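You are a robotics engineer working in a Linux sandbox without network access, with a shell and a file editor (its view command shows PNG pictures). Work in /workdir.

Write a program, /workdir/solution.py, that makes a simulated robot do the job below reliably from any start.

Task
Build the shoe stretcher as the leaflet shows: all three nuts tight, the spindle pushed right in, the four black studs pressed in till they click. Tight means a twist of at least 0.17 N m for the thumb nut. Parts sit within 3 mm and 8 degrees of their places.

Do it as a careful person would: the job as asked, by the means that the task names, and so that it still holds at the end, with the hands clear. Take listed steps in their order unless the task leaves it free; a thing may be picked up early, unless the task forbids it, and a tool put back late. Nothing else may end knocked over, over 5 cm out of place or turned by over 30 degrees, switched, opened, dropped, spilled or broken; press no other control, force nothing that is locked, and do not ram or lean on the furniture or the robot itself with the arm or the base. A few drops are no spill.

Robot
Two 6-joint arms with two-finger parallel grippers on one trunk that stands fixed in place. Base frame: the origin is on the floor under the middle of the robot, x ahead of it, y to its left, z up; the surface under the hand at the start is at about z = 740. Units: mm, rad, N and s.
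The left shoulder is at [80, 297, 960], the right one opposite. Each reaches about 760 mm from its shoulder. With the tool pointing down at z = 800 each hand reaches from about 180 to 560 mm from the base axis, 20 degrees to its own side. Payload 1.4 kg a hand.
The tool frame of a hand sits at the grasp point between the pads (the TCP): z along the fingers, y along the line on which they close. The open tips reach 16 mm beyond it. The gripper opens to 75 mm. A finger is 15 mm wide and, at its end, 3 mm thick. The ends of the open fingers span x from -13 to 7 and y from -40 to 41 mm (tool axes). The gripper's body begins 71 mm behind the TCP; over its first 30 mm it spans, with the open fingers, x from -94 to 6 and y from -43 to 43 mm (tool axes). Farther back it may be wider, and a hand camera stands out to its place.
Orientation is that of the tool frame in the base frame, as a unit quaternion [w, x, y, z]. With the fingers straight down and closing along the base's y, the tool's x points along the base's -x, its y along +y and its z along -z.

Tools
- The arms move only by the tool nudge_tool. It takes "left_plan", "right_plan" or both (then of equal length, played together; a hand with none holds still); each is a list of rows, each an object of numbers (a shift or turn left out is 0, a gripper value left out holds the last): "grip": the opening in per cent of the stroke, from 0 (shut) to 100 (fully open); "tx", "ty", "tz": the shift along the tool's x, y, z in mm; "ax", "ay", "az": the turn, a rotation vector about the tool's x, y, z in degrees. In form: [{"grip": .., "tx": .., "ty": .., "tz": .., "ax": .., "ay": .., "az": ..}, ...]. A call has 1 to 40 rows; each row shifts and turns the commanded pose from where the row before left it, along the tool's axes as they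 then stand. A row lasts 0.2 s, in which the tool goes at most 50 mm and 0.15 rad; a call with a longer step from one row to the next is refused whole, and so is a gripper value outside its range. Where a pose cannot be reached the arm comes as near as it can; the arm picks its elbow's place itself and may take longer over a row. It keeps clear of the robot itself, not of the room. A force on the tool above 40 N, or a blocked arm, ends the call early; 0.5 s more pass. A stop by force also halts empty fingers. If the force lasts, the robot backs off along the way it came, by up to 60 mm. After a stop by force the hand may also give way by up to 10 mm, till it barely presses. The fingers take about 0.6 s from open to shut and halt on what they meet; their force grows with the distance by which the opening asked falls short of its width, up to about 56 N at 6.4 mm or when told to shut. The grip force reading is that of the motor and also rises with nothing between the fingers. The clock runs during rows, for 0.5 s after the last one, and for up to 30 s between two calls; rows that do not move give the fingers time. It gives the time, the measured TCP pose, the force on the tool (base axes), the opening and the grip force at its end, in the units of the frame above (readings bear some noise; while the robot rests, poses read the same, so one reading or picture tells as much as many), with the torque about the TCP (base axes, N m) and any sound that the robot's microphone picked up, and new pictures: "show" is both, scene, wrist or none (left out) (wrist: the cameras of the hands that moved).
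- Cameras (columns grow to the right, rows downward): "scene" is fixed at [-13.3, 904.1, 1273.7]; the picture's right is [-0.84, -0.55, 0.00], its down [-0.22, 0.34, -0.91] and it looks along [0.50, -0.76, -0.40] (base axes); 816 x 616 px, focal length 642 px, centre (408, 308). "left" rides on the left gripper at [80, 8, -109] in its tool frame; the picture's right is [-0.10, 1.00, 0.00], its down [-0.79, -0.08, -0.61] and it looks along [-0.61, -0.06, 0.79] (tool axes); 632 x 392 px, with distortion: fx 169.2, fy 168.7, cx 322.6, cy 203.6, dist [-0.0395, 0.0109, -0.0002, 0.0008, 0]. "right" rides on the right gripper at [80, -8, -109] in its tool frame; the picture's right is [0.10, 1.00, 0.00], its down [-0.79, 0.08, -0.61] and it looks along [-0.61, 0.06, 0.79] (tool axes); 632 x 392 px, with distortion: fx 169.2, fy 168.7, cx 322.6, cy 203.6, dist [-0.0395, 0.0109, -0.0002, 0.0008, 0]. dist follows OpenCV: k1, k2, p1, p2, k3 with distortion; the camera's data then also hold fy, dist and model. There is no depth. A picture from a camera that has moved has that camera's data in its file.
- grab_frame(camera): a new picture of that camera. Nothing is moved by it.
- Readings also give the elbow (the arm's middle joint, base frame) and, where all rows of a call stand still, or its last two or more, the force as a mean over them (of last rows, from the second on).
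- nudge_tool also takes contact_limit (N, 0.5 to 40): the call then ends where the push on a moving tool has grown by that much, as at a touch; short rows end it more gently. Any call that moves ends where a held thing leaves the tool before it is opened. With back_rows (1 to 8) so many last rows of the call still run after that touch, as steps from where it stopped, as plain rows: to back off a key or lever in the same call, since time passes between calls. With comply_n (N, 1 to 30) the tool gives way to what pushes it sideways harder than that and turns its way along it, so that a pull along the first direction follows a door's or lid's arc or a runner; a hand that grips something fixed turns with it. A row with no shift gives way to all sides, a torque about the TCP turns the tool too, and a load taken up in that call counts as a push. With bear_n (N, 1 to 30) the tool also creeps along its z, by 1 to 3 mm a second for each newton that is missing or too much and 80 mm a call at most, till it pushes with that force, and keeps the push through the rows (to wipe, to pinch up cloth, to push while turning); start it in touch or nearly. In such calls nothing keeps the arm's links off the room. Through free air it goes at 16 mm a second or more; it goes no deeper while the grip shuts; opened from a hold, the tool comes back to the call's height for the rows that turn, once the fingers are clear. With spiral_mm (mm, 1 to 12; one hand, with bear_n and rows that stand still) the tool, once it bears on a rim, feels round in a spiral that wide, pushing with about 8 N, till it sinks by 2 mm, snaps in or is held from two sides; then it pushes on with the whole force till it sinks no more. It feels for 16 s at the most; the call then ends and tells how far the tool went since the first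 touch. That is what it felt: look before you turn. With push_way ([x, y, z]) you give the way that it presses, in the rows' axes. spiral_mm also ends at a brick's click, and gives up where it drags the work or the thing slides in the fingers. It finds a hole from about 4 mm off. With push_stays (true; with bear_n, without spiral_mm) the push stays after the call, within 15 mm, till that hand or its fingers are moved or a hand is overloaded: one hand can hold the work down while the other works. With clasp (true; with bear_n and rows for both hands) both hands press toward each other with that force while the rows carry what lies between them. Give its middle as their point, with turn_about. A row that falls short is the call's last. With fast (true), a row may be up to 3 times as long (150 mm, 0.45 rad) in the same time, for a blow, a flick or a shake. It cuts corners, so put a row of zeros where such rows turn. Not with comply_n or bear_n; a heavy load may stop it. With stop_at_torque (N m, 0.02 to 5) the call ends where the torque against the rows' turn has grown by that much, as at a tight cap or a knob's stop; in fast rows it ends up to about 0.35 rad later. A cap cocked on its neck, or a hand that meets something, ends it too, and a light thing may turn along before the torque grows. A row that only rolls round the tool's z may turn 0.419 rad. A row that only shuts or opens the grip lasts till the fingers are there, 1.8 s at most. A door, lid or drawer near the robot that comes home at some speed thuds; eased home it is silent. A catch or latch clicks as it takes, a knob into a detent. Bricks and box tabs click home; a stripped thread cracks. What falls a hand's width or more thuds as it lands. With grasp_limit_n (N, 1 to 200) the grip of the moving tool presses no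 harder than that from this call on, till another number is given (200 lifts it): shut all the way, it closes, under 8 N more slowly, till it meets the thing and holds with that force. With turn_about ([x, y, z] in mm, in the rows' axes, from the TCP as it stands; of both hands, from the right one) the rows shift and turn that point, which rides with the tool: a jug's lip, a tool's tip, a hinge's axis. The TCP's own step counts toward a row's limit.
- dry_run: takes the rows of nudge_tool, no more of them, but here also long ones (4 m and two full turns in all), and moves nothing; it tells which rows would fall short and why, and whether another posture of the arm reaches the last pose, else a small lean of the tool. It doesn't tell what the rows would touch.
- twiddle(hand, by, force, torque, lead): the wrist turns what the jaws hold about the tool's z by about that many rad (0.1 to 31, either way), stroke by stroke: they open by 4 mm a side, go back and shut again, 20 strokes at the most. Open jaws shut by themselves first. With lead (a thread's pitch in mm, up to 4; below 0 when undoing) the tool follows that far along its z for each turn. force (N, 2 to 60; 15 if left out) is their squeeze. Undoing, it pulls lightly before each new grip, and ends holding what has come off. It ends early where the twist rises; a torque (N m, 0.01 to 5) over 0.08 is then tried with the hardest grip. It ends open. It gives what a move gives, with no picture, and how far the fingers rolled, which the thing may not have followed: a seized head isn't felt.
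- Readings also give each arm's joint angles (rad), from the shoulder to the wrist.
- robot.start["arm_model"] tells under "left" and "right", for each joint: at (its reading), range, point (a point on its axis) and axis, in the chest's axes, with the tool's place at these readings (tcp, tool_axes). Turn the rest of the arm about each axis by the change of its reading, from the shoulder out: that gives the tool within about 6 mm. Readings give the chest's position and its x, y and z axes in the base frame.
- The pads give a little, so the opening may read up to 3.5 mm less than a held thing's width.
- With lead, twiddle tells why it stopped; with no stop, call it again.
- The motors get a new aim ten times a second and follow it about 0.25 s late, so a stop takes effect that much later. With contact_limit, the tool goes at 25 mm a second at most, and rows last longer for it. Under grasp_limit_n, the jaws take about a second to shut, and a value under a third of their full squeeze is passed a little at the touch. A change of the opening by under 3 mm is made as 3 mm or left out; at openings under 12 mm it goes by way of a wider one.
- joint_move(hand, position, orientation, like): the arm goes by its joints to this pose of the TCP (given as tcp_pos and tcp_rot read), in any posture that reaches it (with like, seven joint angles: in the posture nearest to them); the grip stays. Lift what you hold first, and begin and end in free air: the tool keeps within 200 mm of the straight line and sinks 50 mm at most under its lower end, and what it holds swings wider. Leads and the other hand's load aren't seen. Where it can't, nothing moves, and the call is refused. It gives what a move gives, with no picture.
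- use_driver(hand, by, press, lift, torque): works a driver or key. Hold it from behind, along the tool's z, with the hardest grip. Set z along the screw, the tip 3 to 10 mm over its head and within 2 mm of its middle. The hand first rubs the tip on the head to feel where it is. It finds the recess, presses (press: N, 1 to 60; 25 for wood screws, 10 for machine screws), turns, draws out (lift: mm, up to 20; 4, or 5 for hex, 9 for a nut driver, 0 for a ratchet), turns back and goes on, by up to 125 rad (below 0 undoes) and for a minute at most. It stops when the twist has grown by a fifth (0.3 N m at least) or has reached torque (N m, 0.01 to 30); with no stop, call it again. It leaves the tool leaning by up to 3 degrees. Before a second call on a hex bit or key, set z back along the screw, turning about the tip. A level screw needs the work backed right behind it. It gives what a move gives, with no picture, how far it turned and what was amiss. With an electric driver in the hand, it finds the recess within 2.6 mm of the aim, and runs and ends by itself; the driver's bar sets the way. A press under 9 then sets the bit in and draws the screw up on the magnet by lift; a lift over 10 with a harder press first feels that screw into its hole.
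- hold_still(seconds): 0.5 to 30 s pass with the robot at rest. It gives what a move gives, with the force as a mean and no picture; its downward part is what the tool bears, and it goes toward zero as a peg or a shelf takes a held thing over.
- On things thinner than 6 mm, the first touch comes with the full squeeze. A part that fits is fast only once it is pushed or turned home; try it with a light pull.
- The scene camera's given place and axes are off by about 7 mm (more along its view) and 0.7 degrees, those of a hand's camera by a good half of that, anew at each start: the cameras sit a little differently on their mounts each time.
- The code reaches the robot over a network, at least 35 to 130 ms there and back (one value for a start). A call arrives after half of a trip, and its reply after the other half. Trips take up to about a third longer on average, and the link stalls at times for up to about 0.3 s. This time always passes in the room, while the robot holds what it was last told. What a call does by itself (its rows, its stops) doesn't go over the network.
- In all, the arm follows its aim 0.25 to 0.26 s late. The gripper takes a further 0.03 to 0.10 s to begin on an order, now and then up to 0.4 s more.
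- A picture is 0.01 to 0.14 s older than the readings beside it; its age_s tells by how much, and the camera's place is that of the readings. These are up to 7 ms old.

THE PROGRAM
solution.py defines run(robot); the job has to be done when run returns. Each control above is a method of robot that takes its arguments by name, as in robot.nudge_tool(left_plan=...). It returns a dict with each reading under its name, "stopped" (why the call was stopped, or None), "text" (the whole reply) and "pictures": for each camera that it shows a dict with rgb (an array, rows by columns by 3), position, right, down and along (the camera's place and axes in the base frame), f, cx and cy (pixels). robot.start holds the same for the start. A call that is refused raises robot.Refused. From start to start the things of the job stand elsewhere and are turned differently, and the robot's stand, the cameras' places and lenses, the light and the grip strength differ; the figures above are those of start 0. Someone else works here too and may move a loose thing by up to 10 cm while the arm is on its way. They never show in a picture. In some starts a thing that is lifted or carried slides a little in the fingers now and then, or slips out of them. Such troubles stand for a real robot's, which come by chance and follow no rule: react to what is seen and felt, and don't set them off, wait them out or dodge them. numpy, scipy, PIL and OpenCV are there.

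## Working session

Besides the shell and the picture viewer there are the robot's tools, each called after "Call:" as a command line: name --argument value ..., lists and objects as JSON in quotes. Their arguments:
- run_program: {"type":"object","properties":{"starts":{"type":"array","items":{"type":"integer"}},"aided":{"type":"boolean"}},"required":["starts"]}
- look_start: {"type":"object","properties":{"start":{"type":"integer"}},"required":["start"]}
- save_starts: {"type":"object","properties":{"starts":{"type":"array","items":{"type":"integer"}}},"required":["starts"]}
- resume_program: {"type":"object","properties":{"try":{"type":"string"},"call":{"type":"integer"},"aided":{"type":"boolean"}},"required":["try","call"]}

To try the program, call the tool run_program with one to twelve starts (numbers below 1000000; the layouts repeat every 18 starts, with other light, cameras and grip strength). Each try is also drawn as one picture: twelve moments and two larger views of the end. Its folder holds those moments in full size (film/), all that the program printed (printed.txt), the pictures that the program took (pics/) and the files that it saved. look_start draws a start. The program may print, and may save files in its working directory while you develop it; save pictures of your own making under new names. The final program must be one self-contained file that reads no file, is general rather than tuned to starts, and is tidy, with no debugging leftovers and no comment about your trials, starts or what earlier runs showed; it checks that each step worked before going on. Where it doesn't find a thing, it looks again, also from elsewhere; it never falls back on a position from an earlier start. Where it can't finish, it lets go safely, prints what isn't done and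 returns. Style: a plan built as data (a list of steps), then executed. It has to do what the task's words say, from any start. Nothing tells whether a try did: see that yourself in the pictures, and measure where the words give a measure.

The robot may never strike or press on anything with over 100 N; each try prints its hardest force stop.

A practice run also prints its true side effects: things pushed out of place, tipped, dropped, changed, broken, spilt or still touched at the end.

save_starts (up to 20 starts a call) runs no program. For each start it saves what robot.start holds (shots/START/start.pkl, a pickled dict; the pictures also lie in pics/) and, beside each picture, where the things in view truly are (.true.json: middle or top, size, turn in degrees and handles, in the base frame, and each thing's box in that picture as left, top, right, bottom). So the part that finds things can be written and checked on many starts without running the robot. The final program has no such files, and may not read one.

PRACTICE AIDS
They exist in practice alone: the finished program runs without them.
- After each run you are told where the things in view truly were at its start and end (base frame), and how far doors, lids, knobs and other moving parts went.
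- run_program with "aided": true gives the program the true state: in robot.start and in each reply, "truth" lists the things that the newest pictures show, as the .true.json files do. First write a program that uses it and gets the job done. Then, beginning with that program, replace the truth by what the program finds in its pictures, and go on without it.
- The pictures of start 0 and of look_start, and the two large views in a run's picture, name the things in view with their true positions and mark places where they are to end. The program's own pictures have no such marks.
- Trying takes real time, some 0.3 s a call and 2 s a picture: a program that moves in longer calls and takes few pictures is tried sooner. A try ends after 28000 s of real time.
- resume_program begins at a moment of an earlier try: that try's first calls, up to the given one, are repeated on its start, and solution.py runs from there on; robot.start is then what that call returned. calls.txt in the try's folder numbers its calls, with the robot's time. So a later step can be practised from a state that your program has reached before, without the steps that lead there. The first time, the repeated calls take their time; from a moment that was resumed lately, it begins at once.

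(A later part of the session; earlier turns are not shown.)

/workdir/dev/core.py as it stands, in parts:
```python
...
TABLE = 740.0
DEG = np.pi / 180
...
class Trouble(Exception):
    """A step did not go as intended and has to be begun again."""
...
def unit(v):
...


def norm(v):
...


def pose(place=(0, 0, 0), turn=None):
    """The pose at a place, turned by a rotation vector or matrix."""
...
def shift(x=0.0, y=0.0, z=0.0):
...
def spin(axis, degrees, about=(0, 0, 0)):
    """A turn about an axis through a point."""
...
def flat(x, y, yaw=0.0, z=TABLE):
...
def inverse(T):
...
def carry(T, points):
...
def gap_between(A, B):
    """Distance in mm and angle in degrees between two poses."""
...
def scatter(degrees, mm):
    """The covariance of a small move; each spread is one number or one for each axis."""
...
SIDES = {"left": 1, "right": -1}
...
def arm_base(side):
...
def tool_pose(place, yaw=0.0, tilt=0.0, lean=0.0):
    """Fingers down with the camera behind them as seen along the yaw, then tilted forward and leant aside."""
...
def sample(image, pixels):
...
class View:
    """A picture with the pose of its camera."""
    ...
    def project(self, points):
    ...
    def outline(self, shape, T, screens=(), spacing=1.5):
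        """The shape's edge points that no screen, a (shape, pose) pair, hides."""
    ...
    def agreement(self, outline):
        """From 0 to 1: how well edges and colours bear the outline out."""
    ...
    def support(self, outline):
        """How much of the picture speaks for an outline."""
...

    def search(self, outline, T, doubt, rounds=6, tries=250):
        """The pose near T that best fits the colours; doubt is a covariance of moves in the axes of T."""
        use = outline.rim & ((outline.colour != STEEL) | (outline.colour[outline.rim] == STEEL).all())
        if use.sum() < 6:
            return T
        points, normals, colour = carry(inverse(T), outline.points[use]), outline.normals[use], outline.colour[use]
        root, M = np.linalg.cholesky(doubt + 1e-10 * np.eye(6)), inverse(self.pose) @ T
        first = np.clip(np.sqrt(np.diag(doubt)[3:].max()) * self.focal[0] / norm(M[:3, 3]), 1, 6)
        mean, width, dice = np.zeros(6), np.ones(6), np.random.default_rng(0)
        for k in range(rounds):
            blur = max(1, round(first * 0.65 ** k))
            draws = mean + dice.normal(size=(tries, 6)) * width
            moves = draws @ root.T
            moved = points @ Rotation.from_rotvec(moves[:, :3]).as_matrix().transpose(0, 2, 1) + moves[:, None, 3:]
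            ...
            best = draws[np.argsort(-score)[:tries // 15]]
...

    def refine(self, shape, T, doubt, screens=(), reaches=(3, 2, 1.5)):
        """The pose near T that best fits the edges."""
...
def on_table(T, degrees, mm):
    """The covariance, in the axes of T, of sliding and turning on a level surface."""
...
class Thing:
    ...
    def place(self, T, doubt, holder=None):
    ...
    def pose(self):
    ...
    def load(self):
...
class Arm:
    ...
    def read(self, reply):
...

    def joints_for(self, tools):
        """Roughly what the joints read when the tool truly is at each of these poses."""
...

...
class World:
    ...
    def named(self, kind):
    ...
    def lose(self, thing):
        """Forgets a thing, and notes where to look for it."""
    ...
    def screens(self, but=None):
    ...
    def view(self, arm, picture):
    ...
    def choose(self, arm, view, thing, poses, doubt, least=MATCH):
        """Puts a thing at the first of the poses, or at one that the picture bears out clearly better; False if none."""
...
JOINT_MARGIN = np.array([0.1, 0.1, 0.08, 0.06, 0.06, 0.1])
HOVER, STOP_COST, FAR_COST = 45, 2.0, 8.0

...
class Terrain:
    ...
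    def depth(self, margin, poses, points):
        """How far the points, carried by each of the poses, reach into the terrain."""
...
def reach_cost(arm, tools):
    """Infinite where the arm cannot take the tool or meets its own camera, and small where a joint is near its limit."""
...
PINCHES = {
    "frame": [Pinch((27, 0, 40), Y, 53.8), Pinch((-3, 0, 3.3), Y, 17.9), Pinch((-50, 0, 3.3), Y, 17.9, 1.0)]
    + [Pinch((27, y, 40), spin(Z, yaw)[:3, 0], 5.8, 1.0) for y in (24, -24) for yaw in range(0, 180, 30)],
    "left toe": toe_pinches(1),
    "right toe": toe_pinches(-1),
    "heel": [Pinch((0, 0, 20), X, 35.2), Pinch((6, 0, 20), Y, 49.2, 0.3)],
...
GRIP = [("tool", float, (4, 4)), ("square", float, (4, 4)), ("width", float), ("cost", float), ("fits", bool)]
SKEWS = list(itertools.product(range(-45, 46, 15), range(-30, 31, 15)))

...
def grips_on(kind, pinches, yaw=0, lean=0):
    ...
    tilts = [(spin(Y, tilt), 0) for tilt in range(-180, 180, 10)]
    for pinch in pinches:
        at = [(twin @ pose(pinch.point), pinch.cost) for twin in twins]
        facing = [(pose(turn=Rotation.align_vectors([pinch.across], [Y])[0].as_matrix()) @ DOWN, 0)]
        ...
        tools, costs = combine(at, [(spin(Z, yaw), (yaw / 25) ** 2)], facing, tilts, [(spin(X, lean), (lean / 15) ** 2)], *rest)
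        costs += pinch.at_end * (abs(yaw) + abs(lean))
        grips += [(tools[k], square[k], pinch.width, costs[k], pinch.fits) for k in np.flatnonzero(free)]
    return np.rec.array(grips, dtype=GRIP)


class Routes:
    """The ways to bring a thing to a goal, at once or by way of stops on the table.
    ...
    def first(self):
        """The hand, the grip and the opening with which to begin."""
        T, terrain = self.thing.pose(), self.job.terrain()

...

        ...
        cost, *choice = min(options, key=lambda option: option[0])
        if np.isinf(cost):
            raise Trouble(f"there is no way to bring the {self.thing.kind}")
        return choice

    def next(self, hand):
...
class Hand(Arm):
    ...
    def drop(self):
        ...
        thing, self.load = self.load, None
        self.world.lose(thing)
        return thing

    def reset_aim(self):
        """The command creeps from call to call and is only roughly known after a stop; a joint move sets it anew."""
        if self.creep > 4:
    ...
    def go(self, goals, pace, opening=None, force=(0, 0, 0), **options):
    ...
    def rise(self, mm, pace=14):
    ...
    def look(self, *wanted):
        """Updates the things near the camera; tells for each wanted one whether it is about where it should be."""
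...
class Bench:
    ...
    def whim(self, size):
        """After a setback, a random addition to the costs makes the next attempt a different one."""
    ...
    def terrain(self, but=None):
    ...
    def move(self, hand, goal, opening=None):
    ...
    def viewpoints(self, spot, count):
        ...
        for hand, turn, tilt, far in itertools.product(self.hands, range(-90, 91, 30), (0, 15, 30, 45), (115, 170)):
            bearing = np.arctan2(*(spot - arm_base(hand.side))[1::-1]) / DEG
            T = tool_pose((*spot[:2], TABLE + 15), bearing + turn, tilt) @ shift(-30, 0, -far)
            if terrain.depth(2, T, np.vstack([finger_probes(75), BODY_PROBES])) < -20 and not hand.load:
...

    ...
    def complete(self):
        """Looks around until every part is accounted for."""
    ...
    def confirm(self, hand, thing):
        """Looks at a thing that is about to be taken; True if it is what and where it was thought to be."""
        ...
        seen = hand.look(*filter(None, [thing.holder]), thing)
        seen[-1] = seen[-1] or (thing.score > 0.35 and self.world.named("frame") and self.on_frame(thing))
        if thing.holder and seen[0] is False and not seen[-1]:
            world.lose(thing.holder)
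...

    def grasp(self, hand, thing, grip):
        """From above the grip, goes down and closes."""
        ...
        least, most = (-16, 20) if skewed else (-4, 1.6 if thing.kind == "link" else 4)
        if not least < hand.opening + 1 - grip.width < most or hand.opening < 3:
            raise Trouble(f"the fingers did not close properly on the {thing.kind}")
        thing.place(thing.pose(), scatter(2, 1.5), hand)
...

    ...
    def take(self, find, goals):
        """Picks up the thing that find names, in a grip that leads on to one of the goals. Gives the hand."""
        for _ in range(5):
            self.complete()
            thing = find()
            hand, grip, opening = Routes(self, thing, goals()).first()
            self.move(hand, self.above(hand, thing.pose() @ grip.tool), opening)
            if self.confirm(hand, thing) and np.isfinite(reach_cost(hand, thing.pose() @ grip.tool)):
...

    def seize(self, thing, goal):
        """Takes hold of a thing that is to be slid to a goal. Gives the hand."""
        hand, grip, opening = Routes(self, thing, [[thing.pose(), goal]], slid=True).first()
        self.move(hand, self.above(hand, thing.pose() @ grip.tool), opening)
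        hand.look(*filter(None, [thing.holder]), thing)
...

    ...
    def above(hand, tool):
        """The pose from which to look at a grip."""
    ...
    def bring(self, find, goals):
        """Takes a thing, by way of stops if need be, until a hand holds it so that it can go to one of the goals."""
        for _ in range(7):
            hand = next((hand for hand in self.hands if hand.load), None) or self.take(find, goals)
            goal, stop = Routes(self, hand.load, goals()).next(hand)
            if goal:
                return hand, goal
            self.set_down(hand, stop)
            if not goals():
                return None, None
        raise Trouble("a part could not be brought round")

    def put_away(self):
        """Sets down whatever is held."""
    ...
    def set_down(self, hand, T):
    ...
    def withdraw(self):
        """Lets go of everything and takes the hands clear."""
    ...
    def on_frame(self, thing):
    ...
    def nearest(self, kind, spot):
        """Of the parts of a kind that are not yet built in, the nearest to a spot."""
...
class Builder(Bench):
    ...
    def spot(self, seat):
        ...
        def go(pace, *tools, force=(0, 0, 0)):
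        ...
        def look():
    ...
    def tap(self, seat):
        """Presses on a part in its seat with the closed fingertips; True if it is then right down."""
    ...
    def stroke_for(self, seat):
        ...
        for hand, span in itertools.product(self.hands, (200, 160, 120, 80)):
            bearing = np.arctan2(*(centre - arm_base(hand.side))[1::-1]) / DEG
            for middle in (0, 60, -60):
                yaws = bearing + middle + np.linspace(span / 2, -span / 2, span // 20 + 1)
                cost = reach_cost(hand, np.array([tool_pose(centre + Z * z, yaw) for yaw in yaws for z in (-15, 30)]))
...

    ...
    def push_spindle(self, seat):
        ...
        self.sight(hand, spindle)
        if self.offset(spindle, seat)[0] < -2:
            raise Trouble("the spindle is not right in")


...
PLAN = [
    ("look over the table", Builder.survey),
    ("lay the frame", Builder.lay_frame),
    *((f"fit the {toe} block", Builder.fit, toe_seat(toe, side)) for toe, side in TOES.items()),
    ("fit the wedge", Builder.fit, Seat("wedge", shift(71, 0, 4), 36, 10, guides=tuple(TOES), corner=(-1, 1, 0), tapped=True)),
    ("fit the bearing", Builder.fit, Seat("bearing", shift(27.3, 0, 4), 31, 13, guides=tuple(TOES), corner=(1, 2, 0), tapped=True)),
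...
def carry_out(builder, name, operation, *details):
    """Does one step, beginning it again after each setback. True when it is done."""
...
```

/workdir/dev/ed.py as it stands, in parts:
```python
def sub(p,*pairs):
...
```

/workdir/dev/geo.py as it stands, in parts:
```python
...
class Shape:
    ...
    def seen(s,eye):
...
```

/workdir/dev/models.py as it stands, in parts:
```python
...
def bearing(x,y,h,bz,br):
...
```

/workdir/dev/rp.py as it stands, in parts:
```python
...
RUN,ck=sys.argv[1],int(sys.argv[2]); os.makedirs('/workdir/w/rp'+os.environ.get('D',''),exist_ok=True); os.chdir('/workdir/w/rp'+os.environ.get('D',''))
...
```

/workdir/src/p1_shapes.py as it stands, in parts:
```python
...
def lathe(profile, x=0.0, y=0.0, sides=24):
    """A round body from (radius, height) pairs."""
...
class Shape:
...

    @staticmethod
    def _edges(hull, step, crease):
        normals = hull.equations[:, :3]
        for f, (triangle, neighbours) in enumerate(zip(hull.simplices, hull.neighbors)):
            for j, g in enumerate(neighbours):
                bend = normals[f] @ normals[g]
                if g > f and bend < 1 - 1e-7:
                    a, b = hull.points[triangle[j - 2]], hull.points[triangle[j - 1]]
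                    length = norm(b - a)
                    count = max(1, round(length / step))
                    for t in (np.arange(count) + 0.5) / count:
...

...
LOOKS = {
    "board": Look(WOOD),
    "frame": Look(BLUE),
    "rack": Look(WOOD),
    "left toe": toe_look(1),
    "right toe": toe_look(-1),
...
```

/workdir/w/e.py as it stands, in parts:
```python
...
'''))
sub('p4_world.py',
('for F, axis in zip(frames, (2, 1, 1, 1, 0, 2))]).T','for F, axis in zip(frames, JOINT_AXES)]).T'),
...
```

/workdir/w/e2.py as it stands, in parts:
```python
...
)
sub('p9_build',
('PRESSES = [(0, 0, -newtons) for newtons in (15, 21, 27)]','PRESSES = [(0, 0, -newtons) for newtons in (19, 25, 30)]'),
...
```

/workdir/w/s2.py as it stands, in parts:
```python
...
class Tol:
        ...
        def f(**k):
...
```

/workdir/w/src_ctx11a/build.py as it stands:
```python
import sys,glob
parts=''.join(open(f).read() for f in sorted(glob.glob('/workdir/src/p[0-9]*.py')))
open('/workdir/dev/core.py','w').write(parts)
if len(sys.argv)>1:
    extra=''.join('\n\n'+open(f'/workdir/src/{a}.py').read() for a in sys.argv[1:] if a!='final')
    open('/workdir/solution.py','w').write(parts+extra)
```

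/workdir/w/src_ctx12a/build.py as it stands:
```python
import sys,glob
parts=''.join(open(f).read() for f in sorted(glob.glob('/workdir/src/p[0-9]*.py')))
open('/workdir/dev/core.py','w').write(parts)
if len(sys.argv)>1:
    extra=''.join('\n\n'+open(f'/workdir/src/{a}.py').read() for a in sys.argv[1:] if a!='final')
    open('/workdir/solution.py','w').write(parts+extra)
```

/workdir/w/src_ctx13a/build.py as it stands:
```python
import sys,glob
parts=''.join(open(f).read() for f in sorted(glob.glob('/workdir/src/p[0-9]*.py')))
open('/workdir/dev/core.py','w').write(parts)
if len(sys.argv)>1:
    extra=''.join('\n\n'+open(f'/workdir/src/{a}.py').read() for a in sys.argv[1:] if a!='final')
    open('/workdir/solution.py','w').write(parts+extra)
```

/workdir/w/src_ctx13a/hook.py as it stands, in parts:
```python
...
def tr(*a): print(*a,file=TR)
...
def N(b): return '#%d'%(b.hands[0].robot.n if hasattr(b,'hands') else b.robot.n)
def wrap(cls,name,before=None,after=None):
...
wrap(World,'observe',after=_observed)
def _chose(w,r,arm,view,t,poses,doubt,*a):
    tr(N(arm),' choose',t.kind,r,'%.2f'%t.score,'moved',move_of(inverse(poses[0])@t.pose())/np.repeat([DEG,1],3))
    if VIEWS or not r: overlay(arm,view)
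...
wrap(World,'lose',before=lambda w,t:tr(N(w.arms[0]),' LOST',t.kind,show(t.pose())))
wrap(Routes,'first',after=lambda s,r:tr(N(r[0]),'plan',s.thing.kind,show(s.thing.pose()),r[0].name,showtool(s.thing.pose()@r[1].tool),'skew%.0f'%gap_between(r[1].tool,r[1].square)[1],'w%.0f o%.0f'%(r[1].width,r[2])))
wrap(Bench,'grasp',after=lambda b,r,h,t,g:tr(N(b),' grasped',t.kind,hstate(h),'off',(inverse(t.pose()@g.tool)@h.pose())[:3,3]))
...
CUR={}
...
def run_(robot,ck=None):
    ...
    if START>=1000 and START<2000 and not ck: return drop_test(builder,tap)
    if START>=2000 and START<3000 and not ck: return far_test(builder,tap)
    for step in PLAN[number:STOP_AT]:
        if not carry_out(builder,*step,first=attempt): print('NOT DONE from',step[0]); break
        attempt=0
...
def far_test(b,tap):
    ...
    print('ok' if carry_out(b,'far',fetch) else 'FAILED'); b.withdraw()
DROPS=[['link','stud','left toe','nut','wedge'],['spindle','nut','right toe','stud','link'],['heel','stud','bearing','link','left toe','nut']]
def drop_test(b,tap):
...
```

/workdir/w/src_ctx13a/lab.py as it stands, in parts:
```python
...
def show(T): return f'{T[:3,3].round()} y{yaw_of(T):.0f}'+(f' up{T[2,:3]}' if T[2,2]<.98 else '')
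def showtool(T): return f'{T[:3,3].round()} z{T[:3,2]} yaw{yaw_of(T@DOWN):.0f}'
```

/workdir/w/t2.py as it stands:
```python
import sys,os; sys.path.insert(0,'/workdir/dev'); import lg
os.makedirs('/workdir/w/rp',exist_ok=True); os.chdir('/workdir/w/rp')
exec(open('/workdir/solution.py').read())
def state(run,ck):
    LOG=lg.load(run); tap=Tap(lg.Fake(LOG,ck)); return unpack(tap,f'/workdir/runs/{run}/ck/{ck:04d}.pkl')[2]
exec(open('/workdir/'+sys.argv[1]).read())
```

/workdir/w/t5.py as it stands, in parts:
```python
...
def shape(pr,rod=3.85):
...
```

View /workdir/w/a.jpg

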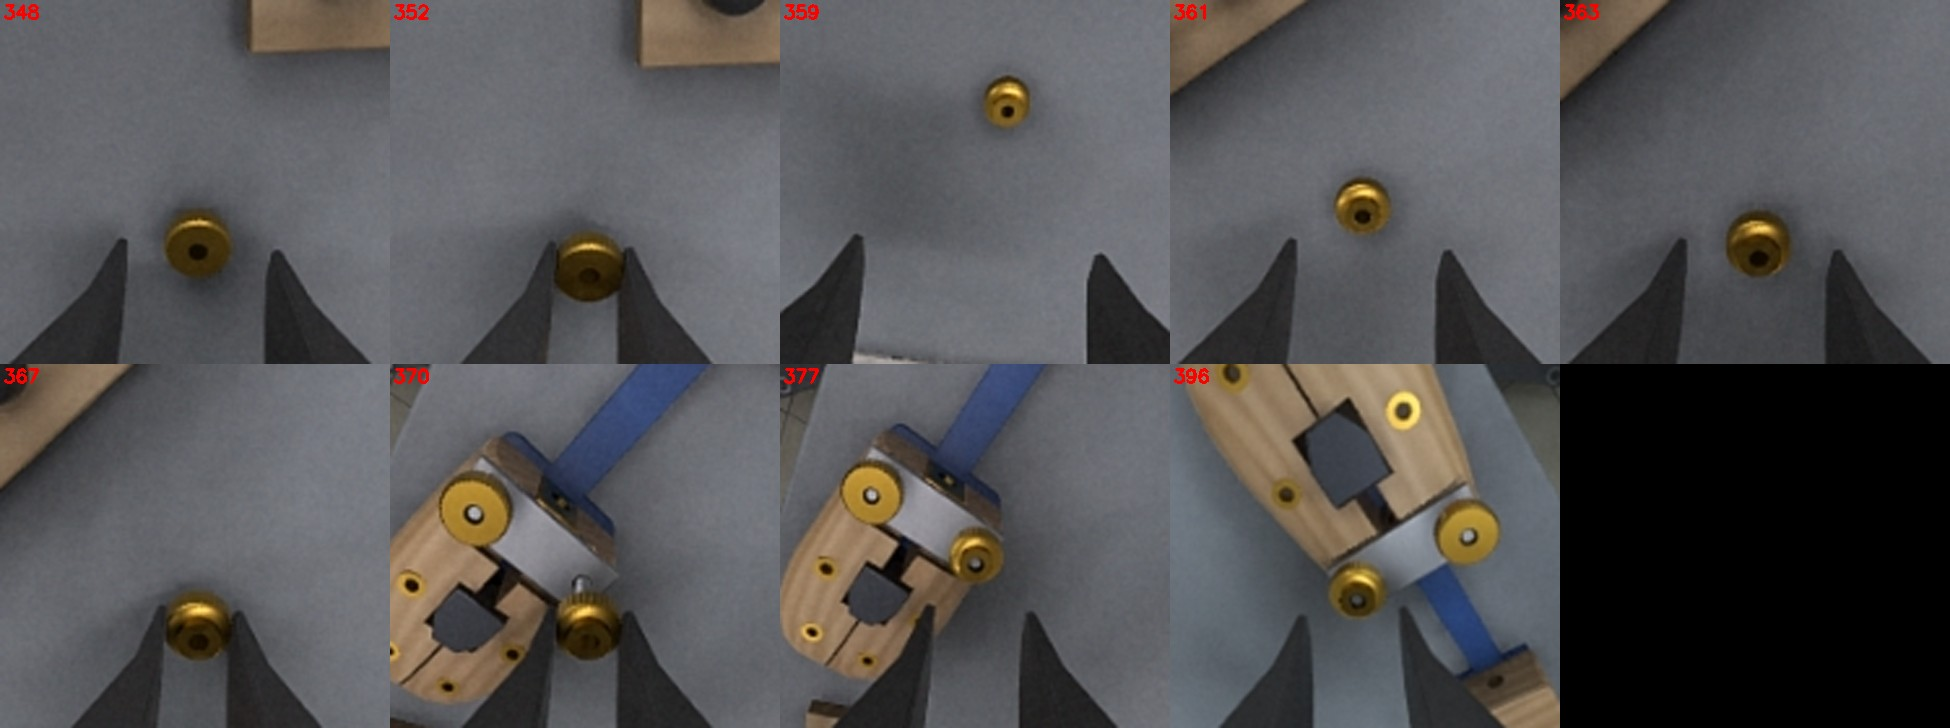

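```bash
cd /workdir; export OMP_NUM_THREADS=1 OPENBLAS_NUM_THREADS=1; cat > w/s6.py <<'EOF'
import glob,itertools
def flip_stats(run):
    LOG=lg.load(run); seen=[]
    for e in LOG:
        if e[1]=='grab_frame':
            for t in e[3].get('truth') or []:
                if 'nut' in t['name'] and t['tilt']>20 and t['centre'][2]<760: seen.append((e[0],int(t['tilt'])))
    return seen
for d in sorted(glob.glob('/workdir/runs/0[12]*')):
    n=d.split('/')[-1]
    if int(n[:3])>=19 and os.path.exists(d+'/log.pk') and 'nut' in open(d+'/trace.txt').read() and ('LOST nut' in open(d+'/trace.txt').read()):
        s=flip_stats(n); print(n,s[:1],s[-1:],sorted({b//10*10 for a,b in s}))
EOF
python w/t2.py w/s6.py
cat > w/s7.py <<'EOF'
exec(open('/workdir/w/s2.py').read())
OUT=[]
def _fl(h,r,*wanted):
    w=h.world; v=h.view
    for t in wanted:
        if t.kind=='nut':
            out=[]; T=t.pose(); sc=w.screens(t)
            for F in (np.eye(4),spin(X,180,Z*8.95)):
                G=T@F; d=scatter(2,2); G=v.refine(t.shape,v.search(v.outline(t.shape,G,sc),G,d,4,150),d,sc); o=v.outline(t.shape,G,sc); out+=[v.agreement(o),v.support(o)]
            OUT.append('%.2f,%.2f,%.2f'%(out[0],out[2],out[3]/max(out[1],1e-9)))
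            if t is h.load or len(OUT)>3: print(RUN[4:],*OUT,end=' | '); raise SystemExit
wrap(Hand,'look',after=_fl)
EOF
for r in 38 40 41 46 47 50 51 52 53 61; do for ck in $(grep '=== .* nut 0$' runs/028_start$r/trace.txt | sed 's/=== #\([0-9]*\).*/\1/' | head -2); do echo 028_start$r $ck; done; done | xargs -P2 -L1 sh -c 'D=_$0_$1 python dev/rp.py $0 $1 w/s7.py' ; rm -rf w/rp_*
```

```text
022_start1009 [] [] []
022_start1014 [] [] []
027_start20 [] [] []
027_start23 [] [] []
027_start43 [(561, 40)] [(908, 162)] [30, 40, 160]
028_start67 [(359, 180)] [(363, 180)] [180]
start38 0.91,0.63,0.98 0.87,0.57,0.88 0.81,0.56,1.06 | 
start38 0.96,0.59,0.82 0.86,0.62,1.00 0.83,0.59,1.04 | 
start40 0.92,0.62,0.91 0.93,0.65,0.97 0.84,0.57,0.92 | 
start40 0.92,0.65,0.97 0.90,0.62,0.95 0.75,0.57,1.07 | 
start41 0.78,0.53,0.91 0.79,0.59,1.01 0.74,0.59,1.14 | 
start41 0.90,0.58,0.88 0.86,0.60,1.00 0.84,0.57,1.03 | 
start46 0.89,0.63,0.98 0.89,0.61,0.95 0.91,0.61,0.97 | 
start46 0.84,0.60,1.01 0.89,0.65,1.03 0.78,0.59,1.10 | 
start47 0.91,0.63,0.95 0.88,0.66,1.05 0.91,0.66,1.01 | 
start47 0.93,0.63,0.91 0.86,0.60,0.97 0.86,0.69,1.20 | 
start50 0.86,0.59,0.94 0.79,0.56,0.99 0.70,0.56,1.18 | 
start50 0.91,0.59,0.87 0.77,0.56,1.02 0.81,0.57,1.03 | 
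start51 0.86,0.62,1.03 0.82,0.61,1.04 0.68,0.56,1.20 | 
start51 0.83,0.56,0.92 0.84,0.61,1.01 0.74,0.56,1.11 | 
start52 0.89,0.61,0.95 0.70,0.55,1.16 0.70,0.56,1.22 | 
start52 0.84,0.61,1.03 0.85,0.60,0.99 0.87,0.69,1.26 | 
start53 0.88,0.57,0.88 0.90,0.60,0.91 0.75,0.60,1.23 | 
start53 0.89,0.58,0.90 0.89,0.67,1.06 0.83,0.63,1.16 | 
start61 0.87,0.60,0.95 0.82,0.60,1.02 0.80,0.64,1.23 | 
start61 0.87,0.61,0.95 0.92,0.65,0.98 0.83,0.58,0.97 | 
```

```bash
cd /workdir; cat > w/e1.py <<'EOF'
from ed import sub
sub('p6_plan',
('''SKEWS = list(itertools.product(range(-45, 46, 15), range(-30, 31, 15)))''','''SKEWS = list(itertools.product((-15, 0, 15), range(-30, 31, 15)))'''),
('''HOVER, STOP_COST, FAR_COST = 45, 2.0, 8.0''','''HOVER, STOP_COST, FAR_COST, ARMS_LENGTH = 45, 2.0, 8.0, 520'''),
('''    for pinch in pinches:
        at =''','''    for pinch in [pinch for pinch in pinches if not (pinch.at_end and (yaw or lean))]:
        at ='''),
('''        costs += pinch.at_end * (abs(yaw) + abs(lean))
''',''),
('''        """The hand, the grip and the opening with which to begin."""''','''        """The hand, the grip and the opening with which to begin, or None if there is no grip."""'''),
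('''        if np.isinf(cost):
            raise Trouble(f"there is no way to bring the {self.thing.kind}")
        return choice
''','''        return choice if np.isfinite(cost) else None

    def hook(self):
        """For a thing too far off to be gripped: a hand, and the tool poses between which its closed fingers,
        reaching over the thing, draw it nearer."""
        thing, options = self.thing, [(np.inf, 0, None, None)]
        body = carry(thing.pose(), thing.shape.points)
        far = not thing.holder and all(norm((thing.middle() - arm_base(side))[:2]) > ARMS_LENGTH for side in SIDES.values())
        for hand, turn, tilt in itertools.product(self.job.hands * far, (-20, 0, 20), range(35, 61, 5)):
            tool = tool_pose(thing.middle(), hand.bearing(thing.middle()) + turn, tilt)
            seen = carry(inverse(tool), body)
            for share, pull in itertools.product((0.15, 0.3, 0.5, 0.7, 0.85), (40, 80, 120)):
                aside = seen[:, 1].min() + share * np.ptp(seen[:, 1])
                crest = min(seen[np.abs(seen[:, 1] - aside) < 5], key=lambda point: point[0])
                start = tool @ shift(crest[0] - 9, aside, crest[2] - 2)
                steps = np.array([shift(*-mm * unit(tool[:3, 2] * (1, 1, 0))) for mm in range(0, pull + 1, 10)])
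                cost = reach_cost(hand, np.array([start, shift(z=30) @ start, steps[-1] @ start])).max()
                cost += self.terrain.cost(0, steps @ start, 0).max() + abs(share - 0.5) - pull / 60 + self.job.whim(1)[0]
                cost += 9 * (self.terrain.depth(2, steps[1:], body[::9] + 2 * Z).max() > 0)
                options.append((cost, len(options), hand, (start, steps[-1] @ start)))
        _, _, hand, stroke = min(options)
        if not hand:
            raise Trouble(f"there is no way to bring the {thing.kind}")
        return hand, *stroke
'''))
sub('p4_world',
('''    def joints_for(self, tools):''','''    def bearing(self, spot):
        """The direction from the shoulder to a spot, in degrees."""
        return np.arctan2(*(spot - arm_base(self.side))[1::-1]) / DEG

    def joints_for(self, tools):'''))
sub('p8_job',
('''            bearing = np.arctan2(*(spot - arm_base(hand.side))[1::-1]) / DEG
            T = tool_pose((*spot[:2], TABLE + 15), bearing + turn, tilt)''','''            T = tool_pose((*spot[:2], TABLE + 15), hand.bearing(spot) + turn, tilt)'''),
('''        seen[-1] = seen[-1] or (thing.score > 0.35 and self.world.named("frame") and self.on_frame(thing))
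''','''        hemmed_in = (thing.holder and seen[0]) or (world.named("frame") and self.on_frame(thing))
        seen[-1] = seen[-1] or (hemmed_in and thing.score > 0.35)
'''),
('''            world.lose(thing)
        return thing in world.things and np.all''','''            world.lose(thing)
        if thing in world.things and thing.kind == "nut" and abs(before[2, 2]) > 0.9:
            sides = [thing.pose(), thing.pose() @ spin(X, 180, thing.shape.middle)]
            world.choose(hand, hand.view, thing, sorted(sides, key=lambda T: -T[2, 2]), scatter(1.5, 1.5))
        return thing in world.things and np.all'''),
('''        if not least < hand.opening + 1 - grip.width < most or hand.opening < 3:
''','''        if hand.opening < 3:
            self.world.lose(thing)
        if not least < hand.opening + 1 - grip.width < most or hand.opening < 3:
'''),
('''        for _ in range(5):
            self.complete()
            thing = find()
            hand, grip, opening = Routes(self, thing, goals()).first()
''','''        for _ in range(7):
            self.complete()
            thing = find()
            routes = Routes(self, thing, goals())
            if not (choice := routes.first()):
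                self.rake(thing, *routes.hook())
                continue
            hand, grip, opening = choice
'''),
('''    def seize(self, thing, goal):
        """Takes hold of a thing that is to be slid to a goal. Gives the hand."""
        hand, grip, opening = Routes(self, thing, [[thing.pose(), goal]], slid=True).first()
''','''    def rake(self, thing, hand, start, end):
        """Draws a thing nearer with the closed fingers; it then has to be found anew."""
        planned = thing.pose()
        self.move(hand, self.above(hand, start), 60)
        if self.confirm(hand, thing):
            hand.go([shift(z=12) @ thing.pose() @ inverse(planned) @ start], 14, 0)
            hand.look(thing)
            hand.go([thing.pose() @ inverse(planned) @ T for T in (start, end)], 7, force=-Z)
            hand.rise(40)
            thing.place(end @ inverse(start) @ thing.pose(), scatter(10, 10))
            self.world.lose(thing)

    def seize(self, thing, goal):
        """Takes hold of a thing that is to be slid to a goal. Gives the hand."""
        if not (choice := Routes(self, thing, [[thing.pose(), goal]], slid=True).first()):
            raise Trouble(f"there is no way to slide the {thing.kind}")
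        hand, grip, opening = choice
'''))
sub('p9_build',
('''            bearing = np.arctan2(*(centre - arm_base(hand.side))[1::-1]) / DEG
            for middle in (0, 60, -60):
                yaws = bearing + middle''','''            for middle in (0, 60, -60):
                yaws = hand.bearing(centre) + middle'''),
('''[0] < -2:
            raise Trouble("the spindle is not right in")''','''[0] < -1.5:
            raise Trouble("the spindle is not right in")'''))
sub('hook',
('''wrap(Routes,'first',after=lambda s,r:tr(''','''wrap(Routes,'hook',after=lambda s,r:tr(N(r[0]),'hook',s.thing.kind,show(s.thing.pose()),r[0].name,showtool(r[1]),r[2][:3,3]))
wrap(Routes,'first',after=lambda s,r:r and tr('''),
('''    if START>=2000 and START<3000 and not ck: return far_test(builder,tap)
''','''    if START>=2000 and START<3000 and not ck: return far_test(builder,tap)
    if START>=3000 and START<4000 and not ck: return flip_test(builder,tap)
'''),
('''DROPS=[[''','''def flip_test(b,tap):
    PLAN.append(('flip',None)); carry_out(b,*PLAN[0]); PINCHES['nut'][1].fits=True
    def flip(b):
        b.put_away(); b.complete(); t=b.nearest('nut',np.array([380,0,740]))
        if t.pose()[2,2]>-.9 and not CUR.get('flipped'):
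            stops=Routes(b,t,[]).stops[:3]; goals=lambda:[[S@spin(Z,a)@spin(X,180,t.shape.middle)] for S in stops for a in range(0,360,30)]
            LOOKS['nut'].rests=(-Z,Z,X)
            h,g=b.bring(lambda:b.nearest('nut',t.middle()),goals); LOOKS['nut'].rests=(Z,-Z,X); t=h.load; b.set_down(h,g[0]); print('flipped',tap.n)
            if t in b.world.things: b.world.lose(t)
            CUR['flipped']=t.middle()
        up=lambda:[[flat(x,y,yaw,TABLE+40)] for x,y in((380,150),(380,-150)) for yaw in range(0,360,60)]
        PINCHES['nut'][1].fits=False
        h,g=b.bring(lambda:b.nearest('nut',CUR['flipped']),up); h.look(h.load); b.put_away(); print('upright',tap.n)
    print('ok' if carry_out(b,'flip',flip) else 'FAILED'); b.withdraw()
DROPS=[['''),
('''def _chose(w,r,arm,view,t,poses,doubt,*a):
''','''_sup=View.support
def _chose(w,r,arm,view,t,poses,doubt,*a):
    if t.kind=='nut' and len(poses)==2:
        sc=w.screens(t); f=[view.support(view.outline(t.shape,view.refine(t.shape,view.search(view.outline(t.shape,T,sc),T,doubt,4,150),doubt,sc),sc)) for T in poses]; tr('   flip ratio %.2f'%(f[1]/max(f[0],1e-9)))
'''))
EOF
cd dev; PYTHONPATH=. python ../w/e1.py; cd ../src; python build.py lab hook; cd ..; export OMP_NUM_THREADS=1; cat > w/s3.py <<'EOF'
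for run,ck,kind in (('028_start62',88,'left toe'),('028_start62',112,'left toe'),('027_start48',None,'left toe'),('028_start61',None,'left toe'),('028_start61',None,'bearing'),('026_start2034',None,'left toe'),('026_start2034',None,'bearing')):
    ck=ck or sorted(int(f[:4]) for f in os.listdir(f'/workdir/runs/{run}/ck'))[1]
    b=state(run,ck); t=b.world.named(kind)[0]; r=Routes(b,t,[]); t0=time.time(); c=r.first(); t1=time.time()
    try: h,a,e=r.hook(); print(run,kind,show(t.pose()),bool(c),h.name,showtool(a),carry(inverse(t.pose()),carry(a,(7,0,2))),e[:3,3],'elbow',h.joints_for(a)[2].round(2),round(t1-t0,1),round(time.time()-t1,1))
    except Trouble as e: print(run,bool(c),e)
EOF
python w/t2.py w/s3.py; END=364 python dev/rp.py 028_start67 343 w/s2.py; grep -v look w/rp/trace.txt | cut -c1-140
```

```text
#354 tighten the left nut : the nut slipped out
log ended
=== #343 t619 cpu3 tighten the left nut 0
#343 plan nut [ 486. -317.  740.] y6 right [ 486. -317.  760.] z[ 0. -0. -1.] yaw6 skew0 w23 o47
   flip ratio 0.76
#346  choose nut True 0.90 moved [ 0.  -0.1  0.  -0.1 -0.1  0.4]
#350  grasped nut F[-1. -1.  1.] Mz-0.03 w21.6 lag[-1.4 -0.1 -1.8] off [-0.2 -0.2 -0.1]
#354 nudge_tool stopped in row 5 (right hand): the held thing left the tool; the commanded pose is now the measured one
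#354  LOST nut [ 469. -225.  775.] y-11
#354 SETBACK the nut slipped out
=== #354 t638 cpu7 tighten the left nut 1
#359  observe ['nut'] False nut0.70 nut0.00
#359 plan nut [ 473. -213.  740.] y-3 right [ 473. -213.  760.] z[-0.  0. -1.] yaw-18 skew0 w23 o47
#361  observe ['nut'] False nut0.80 nut0.85
   flip ratio 1.18
#361  choose nut True 0.89 moved [-0.   0.2  0.   0.1  0.1 -0.6]
#365  grasped nut F[ 1. -0.  2.] Mz0.01 w21.3 lag[-0.9 -0.4 -4.9] off [ 0.   0.1 -2.9]Traceback (most recent call last):
  File "/workdir/w/t2.py", line 6, in <module>
    exec(open('/workdir/'+sys.argv[1]).read())
    ~~~~^^^^^^^^^^^^^^^^^^^^^^^^^^^^^^^^^^^^^^
  File "<string>", line 3, in <module>
  File "<string>", line 2419, in f
  File "<string>", line 1385, in first
  File "<string>", line 1375, in best
ValueError: operands could not be broadcast together with shapes (2,549) (392,) 
```

```bash
cd /workdir; cat > w/e1.py <<'EOF'
from ed import sub
sub('p6_plan',
('''    for pinch in [pinch for pinch in pinches if not (pinch.at_end and (yaw or lean))]:
        at =''','''    for pinch in pinches:
        at ='''),
('''        grips += [(tools[k]''','''        costs += np.inf if pinch.at_end and (yaw or lean) else 0
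        grips += [(tools[k]'''))
EOF
cd dev; PYTHONPATH=. python ../w/e1.py; cd ../src; python build.py lab hook; cd ..; export OMP_NUM_THREADS=1;python w/t2.py w/s3.py
cat > w/s7.py <<'EOF'
exec(open('/workdir/w/s2.py').read())
OUT=[]
def _fl(h,r,*wanted):
    w=h.world; v=h.view
    for t in wanted:
        if t.kind=='nut':
            pts=np.array(lathe([(r,13.6) for r in (5.5,7,8.5)])).reshape(3,-1,3)
            L=np.log(sample(v.image,v.project(carry(t.pose(),pts)))).mean(-1)
            OUT.append('%.2f,%.2f'%(L.std(),np.abs(np.diff(L,axis=0)).mean()))
            if len(OUT)>(5 if '67' in RUN else 1): print(RUN[4:],*OUT,end=' | '); raise SystemExit
wrap(Hand,'look',after=_fl)
EOF
(echo 028_start67 343; for r in 38 40 41 46 47 50 51 52 53 61; do for ck in $(grep '=== .* nut 0$' runs/028_start$r/trace.txt | sed 's/=== #\([0-9]*\).*/\1/' | head -3); do echo 028_start$r $ck; done; done) | xargs -P2 -L1 sh -c 'D=_$0_$1 python dev/rp.py $0 $1 w/s7.py' | tr '\n' ' '; rm -rf w/rp_*
```

```text
028_start62 left toe [ 720. -156.  740.] y-66 False right [ 729. -148.  784.] z[ 0.7  0.5 -0.5] yaw32 [-3.1 10.1 36.6] [ 695.6 -169.1  783.7] elbow 0.86 3.7 0.9
028_start62 False there is no way to bring the left toe
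027_start48 left toe [ 729. -343.  740.] y-107 True right [ 747. -322.  782.] z[ 0.8 -0.3 -0.5] yaw-24 [-25.3   9.5  34.9] [ 710.3 -305.9  782. ] elbow 0.86 3.9 0.9
028_start61 left toe [ 656. -293.  740.] y-90 True right [ 676. -301.  775.] z[ 0.7 -0.2 -0.7] yaw-19 [ 7.8 16.3 29. ] [ 638.1 -288.3  775.4] elbow 1.14 4.4 0.8
028_start61 True there is no way to bring the bearing
026_start2034 left toe [ 653. -166.  740.] y-105 True right [ 679. -142.  776.] z[ 0.6  0.4 -0.6] yaw33 [-28.2  17.7  29.6] [ 612.2 -185.1  776.3] elbow 1.08 3.4 0.7
026_start2034 bearing [717. 503. 740.] y149 True left [725. 516. 778.] z[ 0.8  0.2 -0.6] yaw17 [  1.7 -13.5  31.2] [648.9 492.1 778.1] elbow 0.59 1.3 0.6
#354 tighten the left nut : the nut slipped out start67 0.04,0.02 0.03,0.02 0.10,0.03 0.27,0.22 0.31,0.22 0.37,0.21 |  start38 0.02,0.02 0.03,0.02 |  start38 0.03,0.02 0.04,0.02 |  start38 0.04,0.02 0.03,0.01 |  start40 0.02,0.02 0.04,0.03 |  start40 0.03,0.02 0.03,0.02 |  start40 0.03,0.02 0.03,0.03 |  start41 0.05,0.02 0.14,0.03 |  start41 0.04,0.03 0.08,0.02 |  start41 0.05,0.02 0.09,0.01 |  start46 0.03,0.03 0.04,0.03 |  start46 0.04,0.03 0.04,0.03 |  start47 0.03,0.02 0.04,0.03 |  start46 0.04,0.03 0.04,0.03 |  start47 0.03,0.02 0.06,0.03 |  start47 0.04,0.02 0.04,0.03 |  start50 0.03,0.03 0.04,0.04 |  start50 0.04,0.04 0.05,0.04 |  start50 0.05,0.05 0.04,0.04 |  start51 0.03,0.03 0.03,0.03 |  start51 0.04,0.02 0.04,0.03 |  start51 0.10,0.03 0.11,0.04 |  start52 0.06,0.04 0.06,0.03 |  start52 0.12,0.04 0.11,0.04 |  start52 0.06,0.02 0.07,0.02 |  start53 0.07,0.02 0.07,0.02 |  start53 0.04,0.02 0.04,0.03 |  start53 0.03,0.02 0.04,0.03 |  start61 0.05,0.02 0.07,0.03 |  start61 0.04,0.02 0.06,0.03 |  start61 0.04,0.03 0.05,0.03 |  
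```

```bash
cd /workdir; export OMP_NUM_THREADS=1; cat > w/s3.py <<'EOF'
ims=[]
for run,ck,kind in (('028_start62',88,'left toe'),('027_start48',50,'left toe')):
    b=state(run,ck); t=b.world.named(kind)[0]; r=Routes(b,t,[]); c=r.first()
    if c: print(showtool(t.pose()@c[1].tool),c[1].width,c[1].cost,gap_between(c[1].tool,c[1].square))
    ch=b.terrain().charts[0]; im=cv2.applyColorMap(np.clip((ch-740)*5+40*(ch>740),0,255).astype(np.uint8),cv2.COLORMAP_JET)[120:400,140:480][::-1,::-1]
    ims.append(cv2.resize(im,None,fx=2,fy=2,interpolation=0))
cv2.imwrite('/workdir/w/a.jpg',np.hstack(ims))
EOF
python w/t2.py w/s3.py
```

```text
[ 727. -341.  774.] z[ 0.6  0.4 -0.7] yaw73 27.7 5.3999999999999995 (np.float64(6.988114217768059), np.float64(29.99999999999999))
```

View /workdir/w/a.jpg

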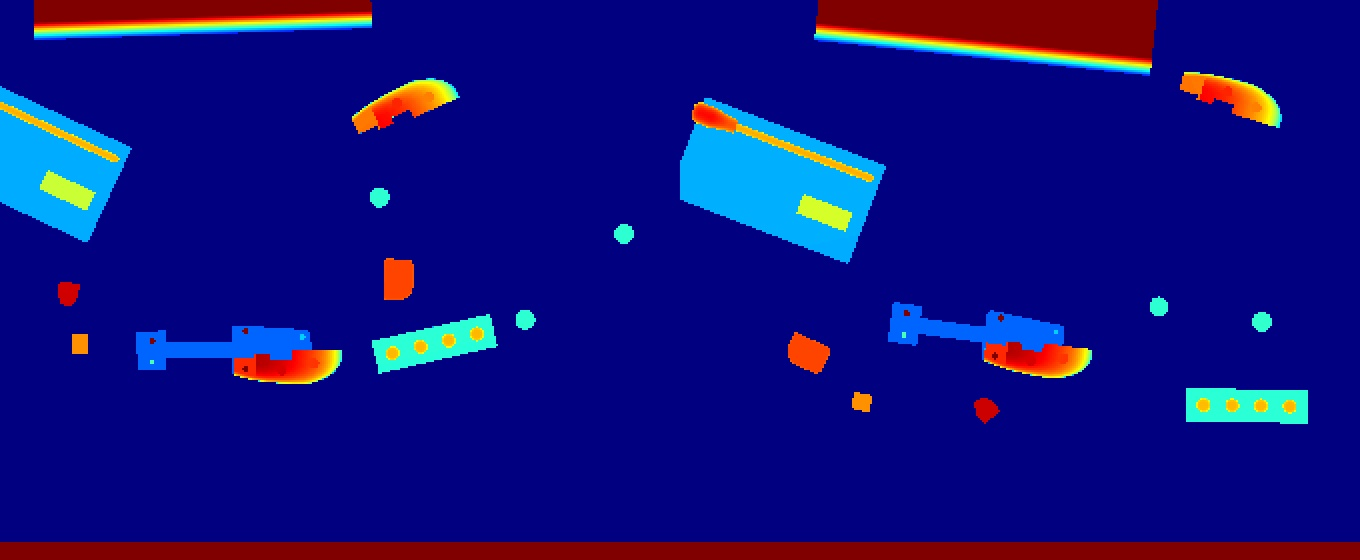

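```bash
cd /workdir; cat > w/e1.py <<'EOF'
from ed import sub
sub('p6_plan',
('''itertools.product((-15, 0, 15), range(-30, 31, 15))''','''itertools.product((-15, 0, 15), repeat=2)'''),
(('''        for hand, turn, tilt in itertools.product(self.job.hands * far''','''        _, _, hand, stroke = min(options)'''),
'''        for hand, turn, tilt in itertools.product(self.job.hands * far, (-20, 0, 20), range(35, 61, 5)):
            tool = tool_pose(thing.middle(), hand.bearing(thing.middle()) + turn, tilt)
            seen, back = carry(inverse(tool), body), -unit(tool[:3, 2] * (1, 1, 0))
            for share, pull in itertools.product((0.15, 0.3, 0.5, 0.7, 0.85), (40, 70, 100)):
                aside = seen[:, 1].min() + share * np.ptp(seen[:, 1])
                crest = min(seen[np.abs(seen[:, 1] - aside) < 5], key=lambda point: point[0])
                steps = [(shift(*mm * back), spin(Y, mm / 6)) for mm in range(0, pull + 1, 10)]
                path = np.array([step @ tool @ shift(crest[0], aside, crest[2]) @ steeper @ shift(-9, 0, -2)
                                 for step, steeper in steps])
                cost = reach_cost(hand, np.array([shift(z=30) @ path[0], *path])).max() + self.terrain.cost(0, path, 0).max()
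                cost += 9 * (self.terrain.depth(2, np.array(steps)[1:, 0], body[::9] + 2 * Z).max() > 0)
                options.append((cost + abs(share - 0.5) - pull / 60 + self.job.whim(1)[0], len(options), hand, path[[0, -1]]))
'''))
sub('p3_see',
('''    def search(self, outline, T, doubt''','''    def roughness(self, T, radii, height):
        """How much the brightness changes from ring to ring around the z axis of T."""
        rings = carry(T, lathe([(radius, height) for radius in radii])).reshape(len(radii), -1, 3)
        return np.abs(np.diff(np.log(sample(self.image, self.project(rings))).mean(-1), axis=0)).mean()

    def search(self, outline, T, doubt'''))
sub('p8_job',
(('''        if thing in world.things and thing.kind == "nut" and''','''        return thing in world.things and np.all'''),
'''        if thing in world.things and thing.kind == "nut" and abs(thing.pose()[2, 2]) > 0.9:
            self.tell_side(hand.view, thing)
'''),
('''    def grasp(self, hand, thing, grip):''','''    @staticmethod
    def tell_side(view, nut):
        """A nut has much the same outline either way up, but only its upper side is plain."""
        as_is, over = nut.pose(), nut.pose() @ spin(X, 180, nut.shape.middle)
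        upright = max(as_is, over, key=lambda T: T[2, 2])
        plain = view.roughness(view.refine(nut.shape, upright, on_table(upright, 0, 2)), (5.5, 7, 8.5), 13.6) < 0.11
        if plain != (upright is as_is):
            nut.place(over, on_table(over, 2, 2))

    def grasp(self, hand, thing, grip):'''),
('''            hand.go([thing.pose() @ inverse(planned) @ T for T in (start, end)], 7, force=-Z)
            hand.rise(40)
            thing.place(end @ inverse(start) @ thing.pose(), scatter(10, 10))
''','''            hand.go([thing.pose() @ inverse(planned) @ T for T in (start, end)], 7, force=-Z)
            hand.rise(40)
            thing.place(shift(*(end - start)[:2, 3]) @ thing.pose(), scatter(10, 10))
'''))
sub('hook',
(('''_sup=View.support''','''    tr(N(arm),' choose' '''.strip(' ').join(['    ',''])),'''wrap(View,'roughness',after=lambda v,r,*a:tr('   roughness %.2f'%r))
def _chose(w,r,arm,view,t,poses,doubt,*a):
'''))
EOF
cd dev; PYTHONPATH=. python ../w/e1.py; cd ../src; python build.py lab hook; cd ..; export OMP_NUM_THREADS=1; cat > w/s3.py <<'EOF'
for run,ck,kind in (('028_start62',88,'left toe'),('028_start62',107,'left toe'),('027_start48',None,'left toe'),('028_start61',None,'left toe'),('028_start61',None,'bearing'),('026_start2034',None,'left toe'),('026_start2034',None,'bearing')):
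    ck=ck or sorted(int(f[:4]) for f in os.listdir(f'/workdir/runs/{run}/ck'))[1]
    b=state(run,ck); t=b.world.named(kind)[0]; r=Routes(b,t,[]); t0=time.time(); c=r.first(); t1=time.time()
    try: h,a,e=r.hook(); print(run,kind,show(t.pose()),bool(c),h.name,showtool(a),carry(inverse(t.pose()),carry(a,(7,0,2))),showtool(e),'elbow',h.joints_for(a)[2].round(2),round(t1-t0,1),round(time.time()-t1,1))
    except Trouble as e: print(run,bool(c),e)
EOF
python w/t2.py w/s3.py; END=364 python dev/rp.py 028_start67 343 w/s2.py; grep -v look w/rp/trace.txt | cut -c1-140
```

```text
028_start62 left toe [ 720. -156.  740.] y-66 False right [ 729. -148.  784.] z[ 0.7  0.5 -0.5] yaw32 [-3.1 10.1 36.6] [ 672. -184.  783.] z[ 0.6  0.4 -0.7] yaw32 elbow 0.86 2.6 1.0
028_start62 left toe [ 744. -165.  740.] y-66 False right [ 750. -165.  784.] z[ 0.8  0.2 -0.5] yaw11 [ 2.2  3.8 36.6] [ 683. -178.  783.] z[ 0.7  0.1 -0.7] yaw11 elbow 0.76 2.6 1.0
027_start48 left toe [ 729. -343.  740.] y-107 False right [ 752. -316.  780.] z[ 0.8 -0.1 -0.6] yaw-4 [-31.9  12.4  33.1] [ 655. -310.  779.] z[ 0.6 -0.  -0.8] yaw-4 elbow 0.77 2.8 1.0
028_start61 left toe [ 656. -293.  740.] y-90 True right [ 676. -301.  775.] z[ 0.7 -0.2 -0.7] yaw-19 [ 7.8 16.3 29. ] [ 639. -289.  775.] z[ 0.6 -0.2 -0.8] yaw-19 elbow 1.14 2.7 1.0
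028_start61 True there is no way to bring the bearing
026_start2034 left toe [ 653. -166.  740.] y-105 True right [ 679. -142.  776.] z[ 0.6  0.4 -0.6] yaw33 [-28.2  17.7  29.6] [ 622. -179.  775.] z[ 0.5  0.3 -0.8] yaw33 elbow 1.08 2.2 1.0
026_start2034 bearing [717. 503. 740.] y149 True left [725. 516. 778.] z[ 0.8  0.2 -0.6] yaw17 [  1.7 -13.5  31.2] [632. 487. 777.] z[ 0.6  0.2 -0.8] yaw17 elbow 0.59 1.1 0.9
#354 tighten the left nut : the nut slipped out
log ended
=== #343 t619 cpu3 tighten the left nut 0
#343 plan nut [ 486. -317.  740.] y6 right [ 486. -317.  760.] z[ 0. -0. -1.] yaw6 skew0 w23 o47
   roughness 0.02
#350  grasped nut F[-1. -1.  1.] Mz-0.03 w21.6 lag[-0.8  0.1 -2.5] off [ 0.2 -0.3 -0.8]
#354 nudge_tool stopped in row 5 (right hand): the held thing left the tool; the commanded pose is now the measured one
#354  LOST nut [ 470. -225.  774.] y-11
#354 SETBACK the nut slipped out
=== #354 t638 cpu7 tighten the left nut 1
#359  observe ['nut'] False nut0.71 nut0.00
#359 plan nut [ 473. -213.  740.] y-6 right [ 473. -213.  760.] z[-0. -0. -1.] yaw-21 skew0 w23 o47
#361  observe ['nut'] False nut0.80 nut0.87
   roughness 0.23
#361 plan nut [ 473. -212.  754.] y-9 up[-0.  0. -1.] right [ 473. -212.  757.] z[-0. -0. -1.] yaw36 skew0 w23 o73
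   roughness 0.16
```

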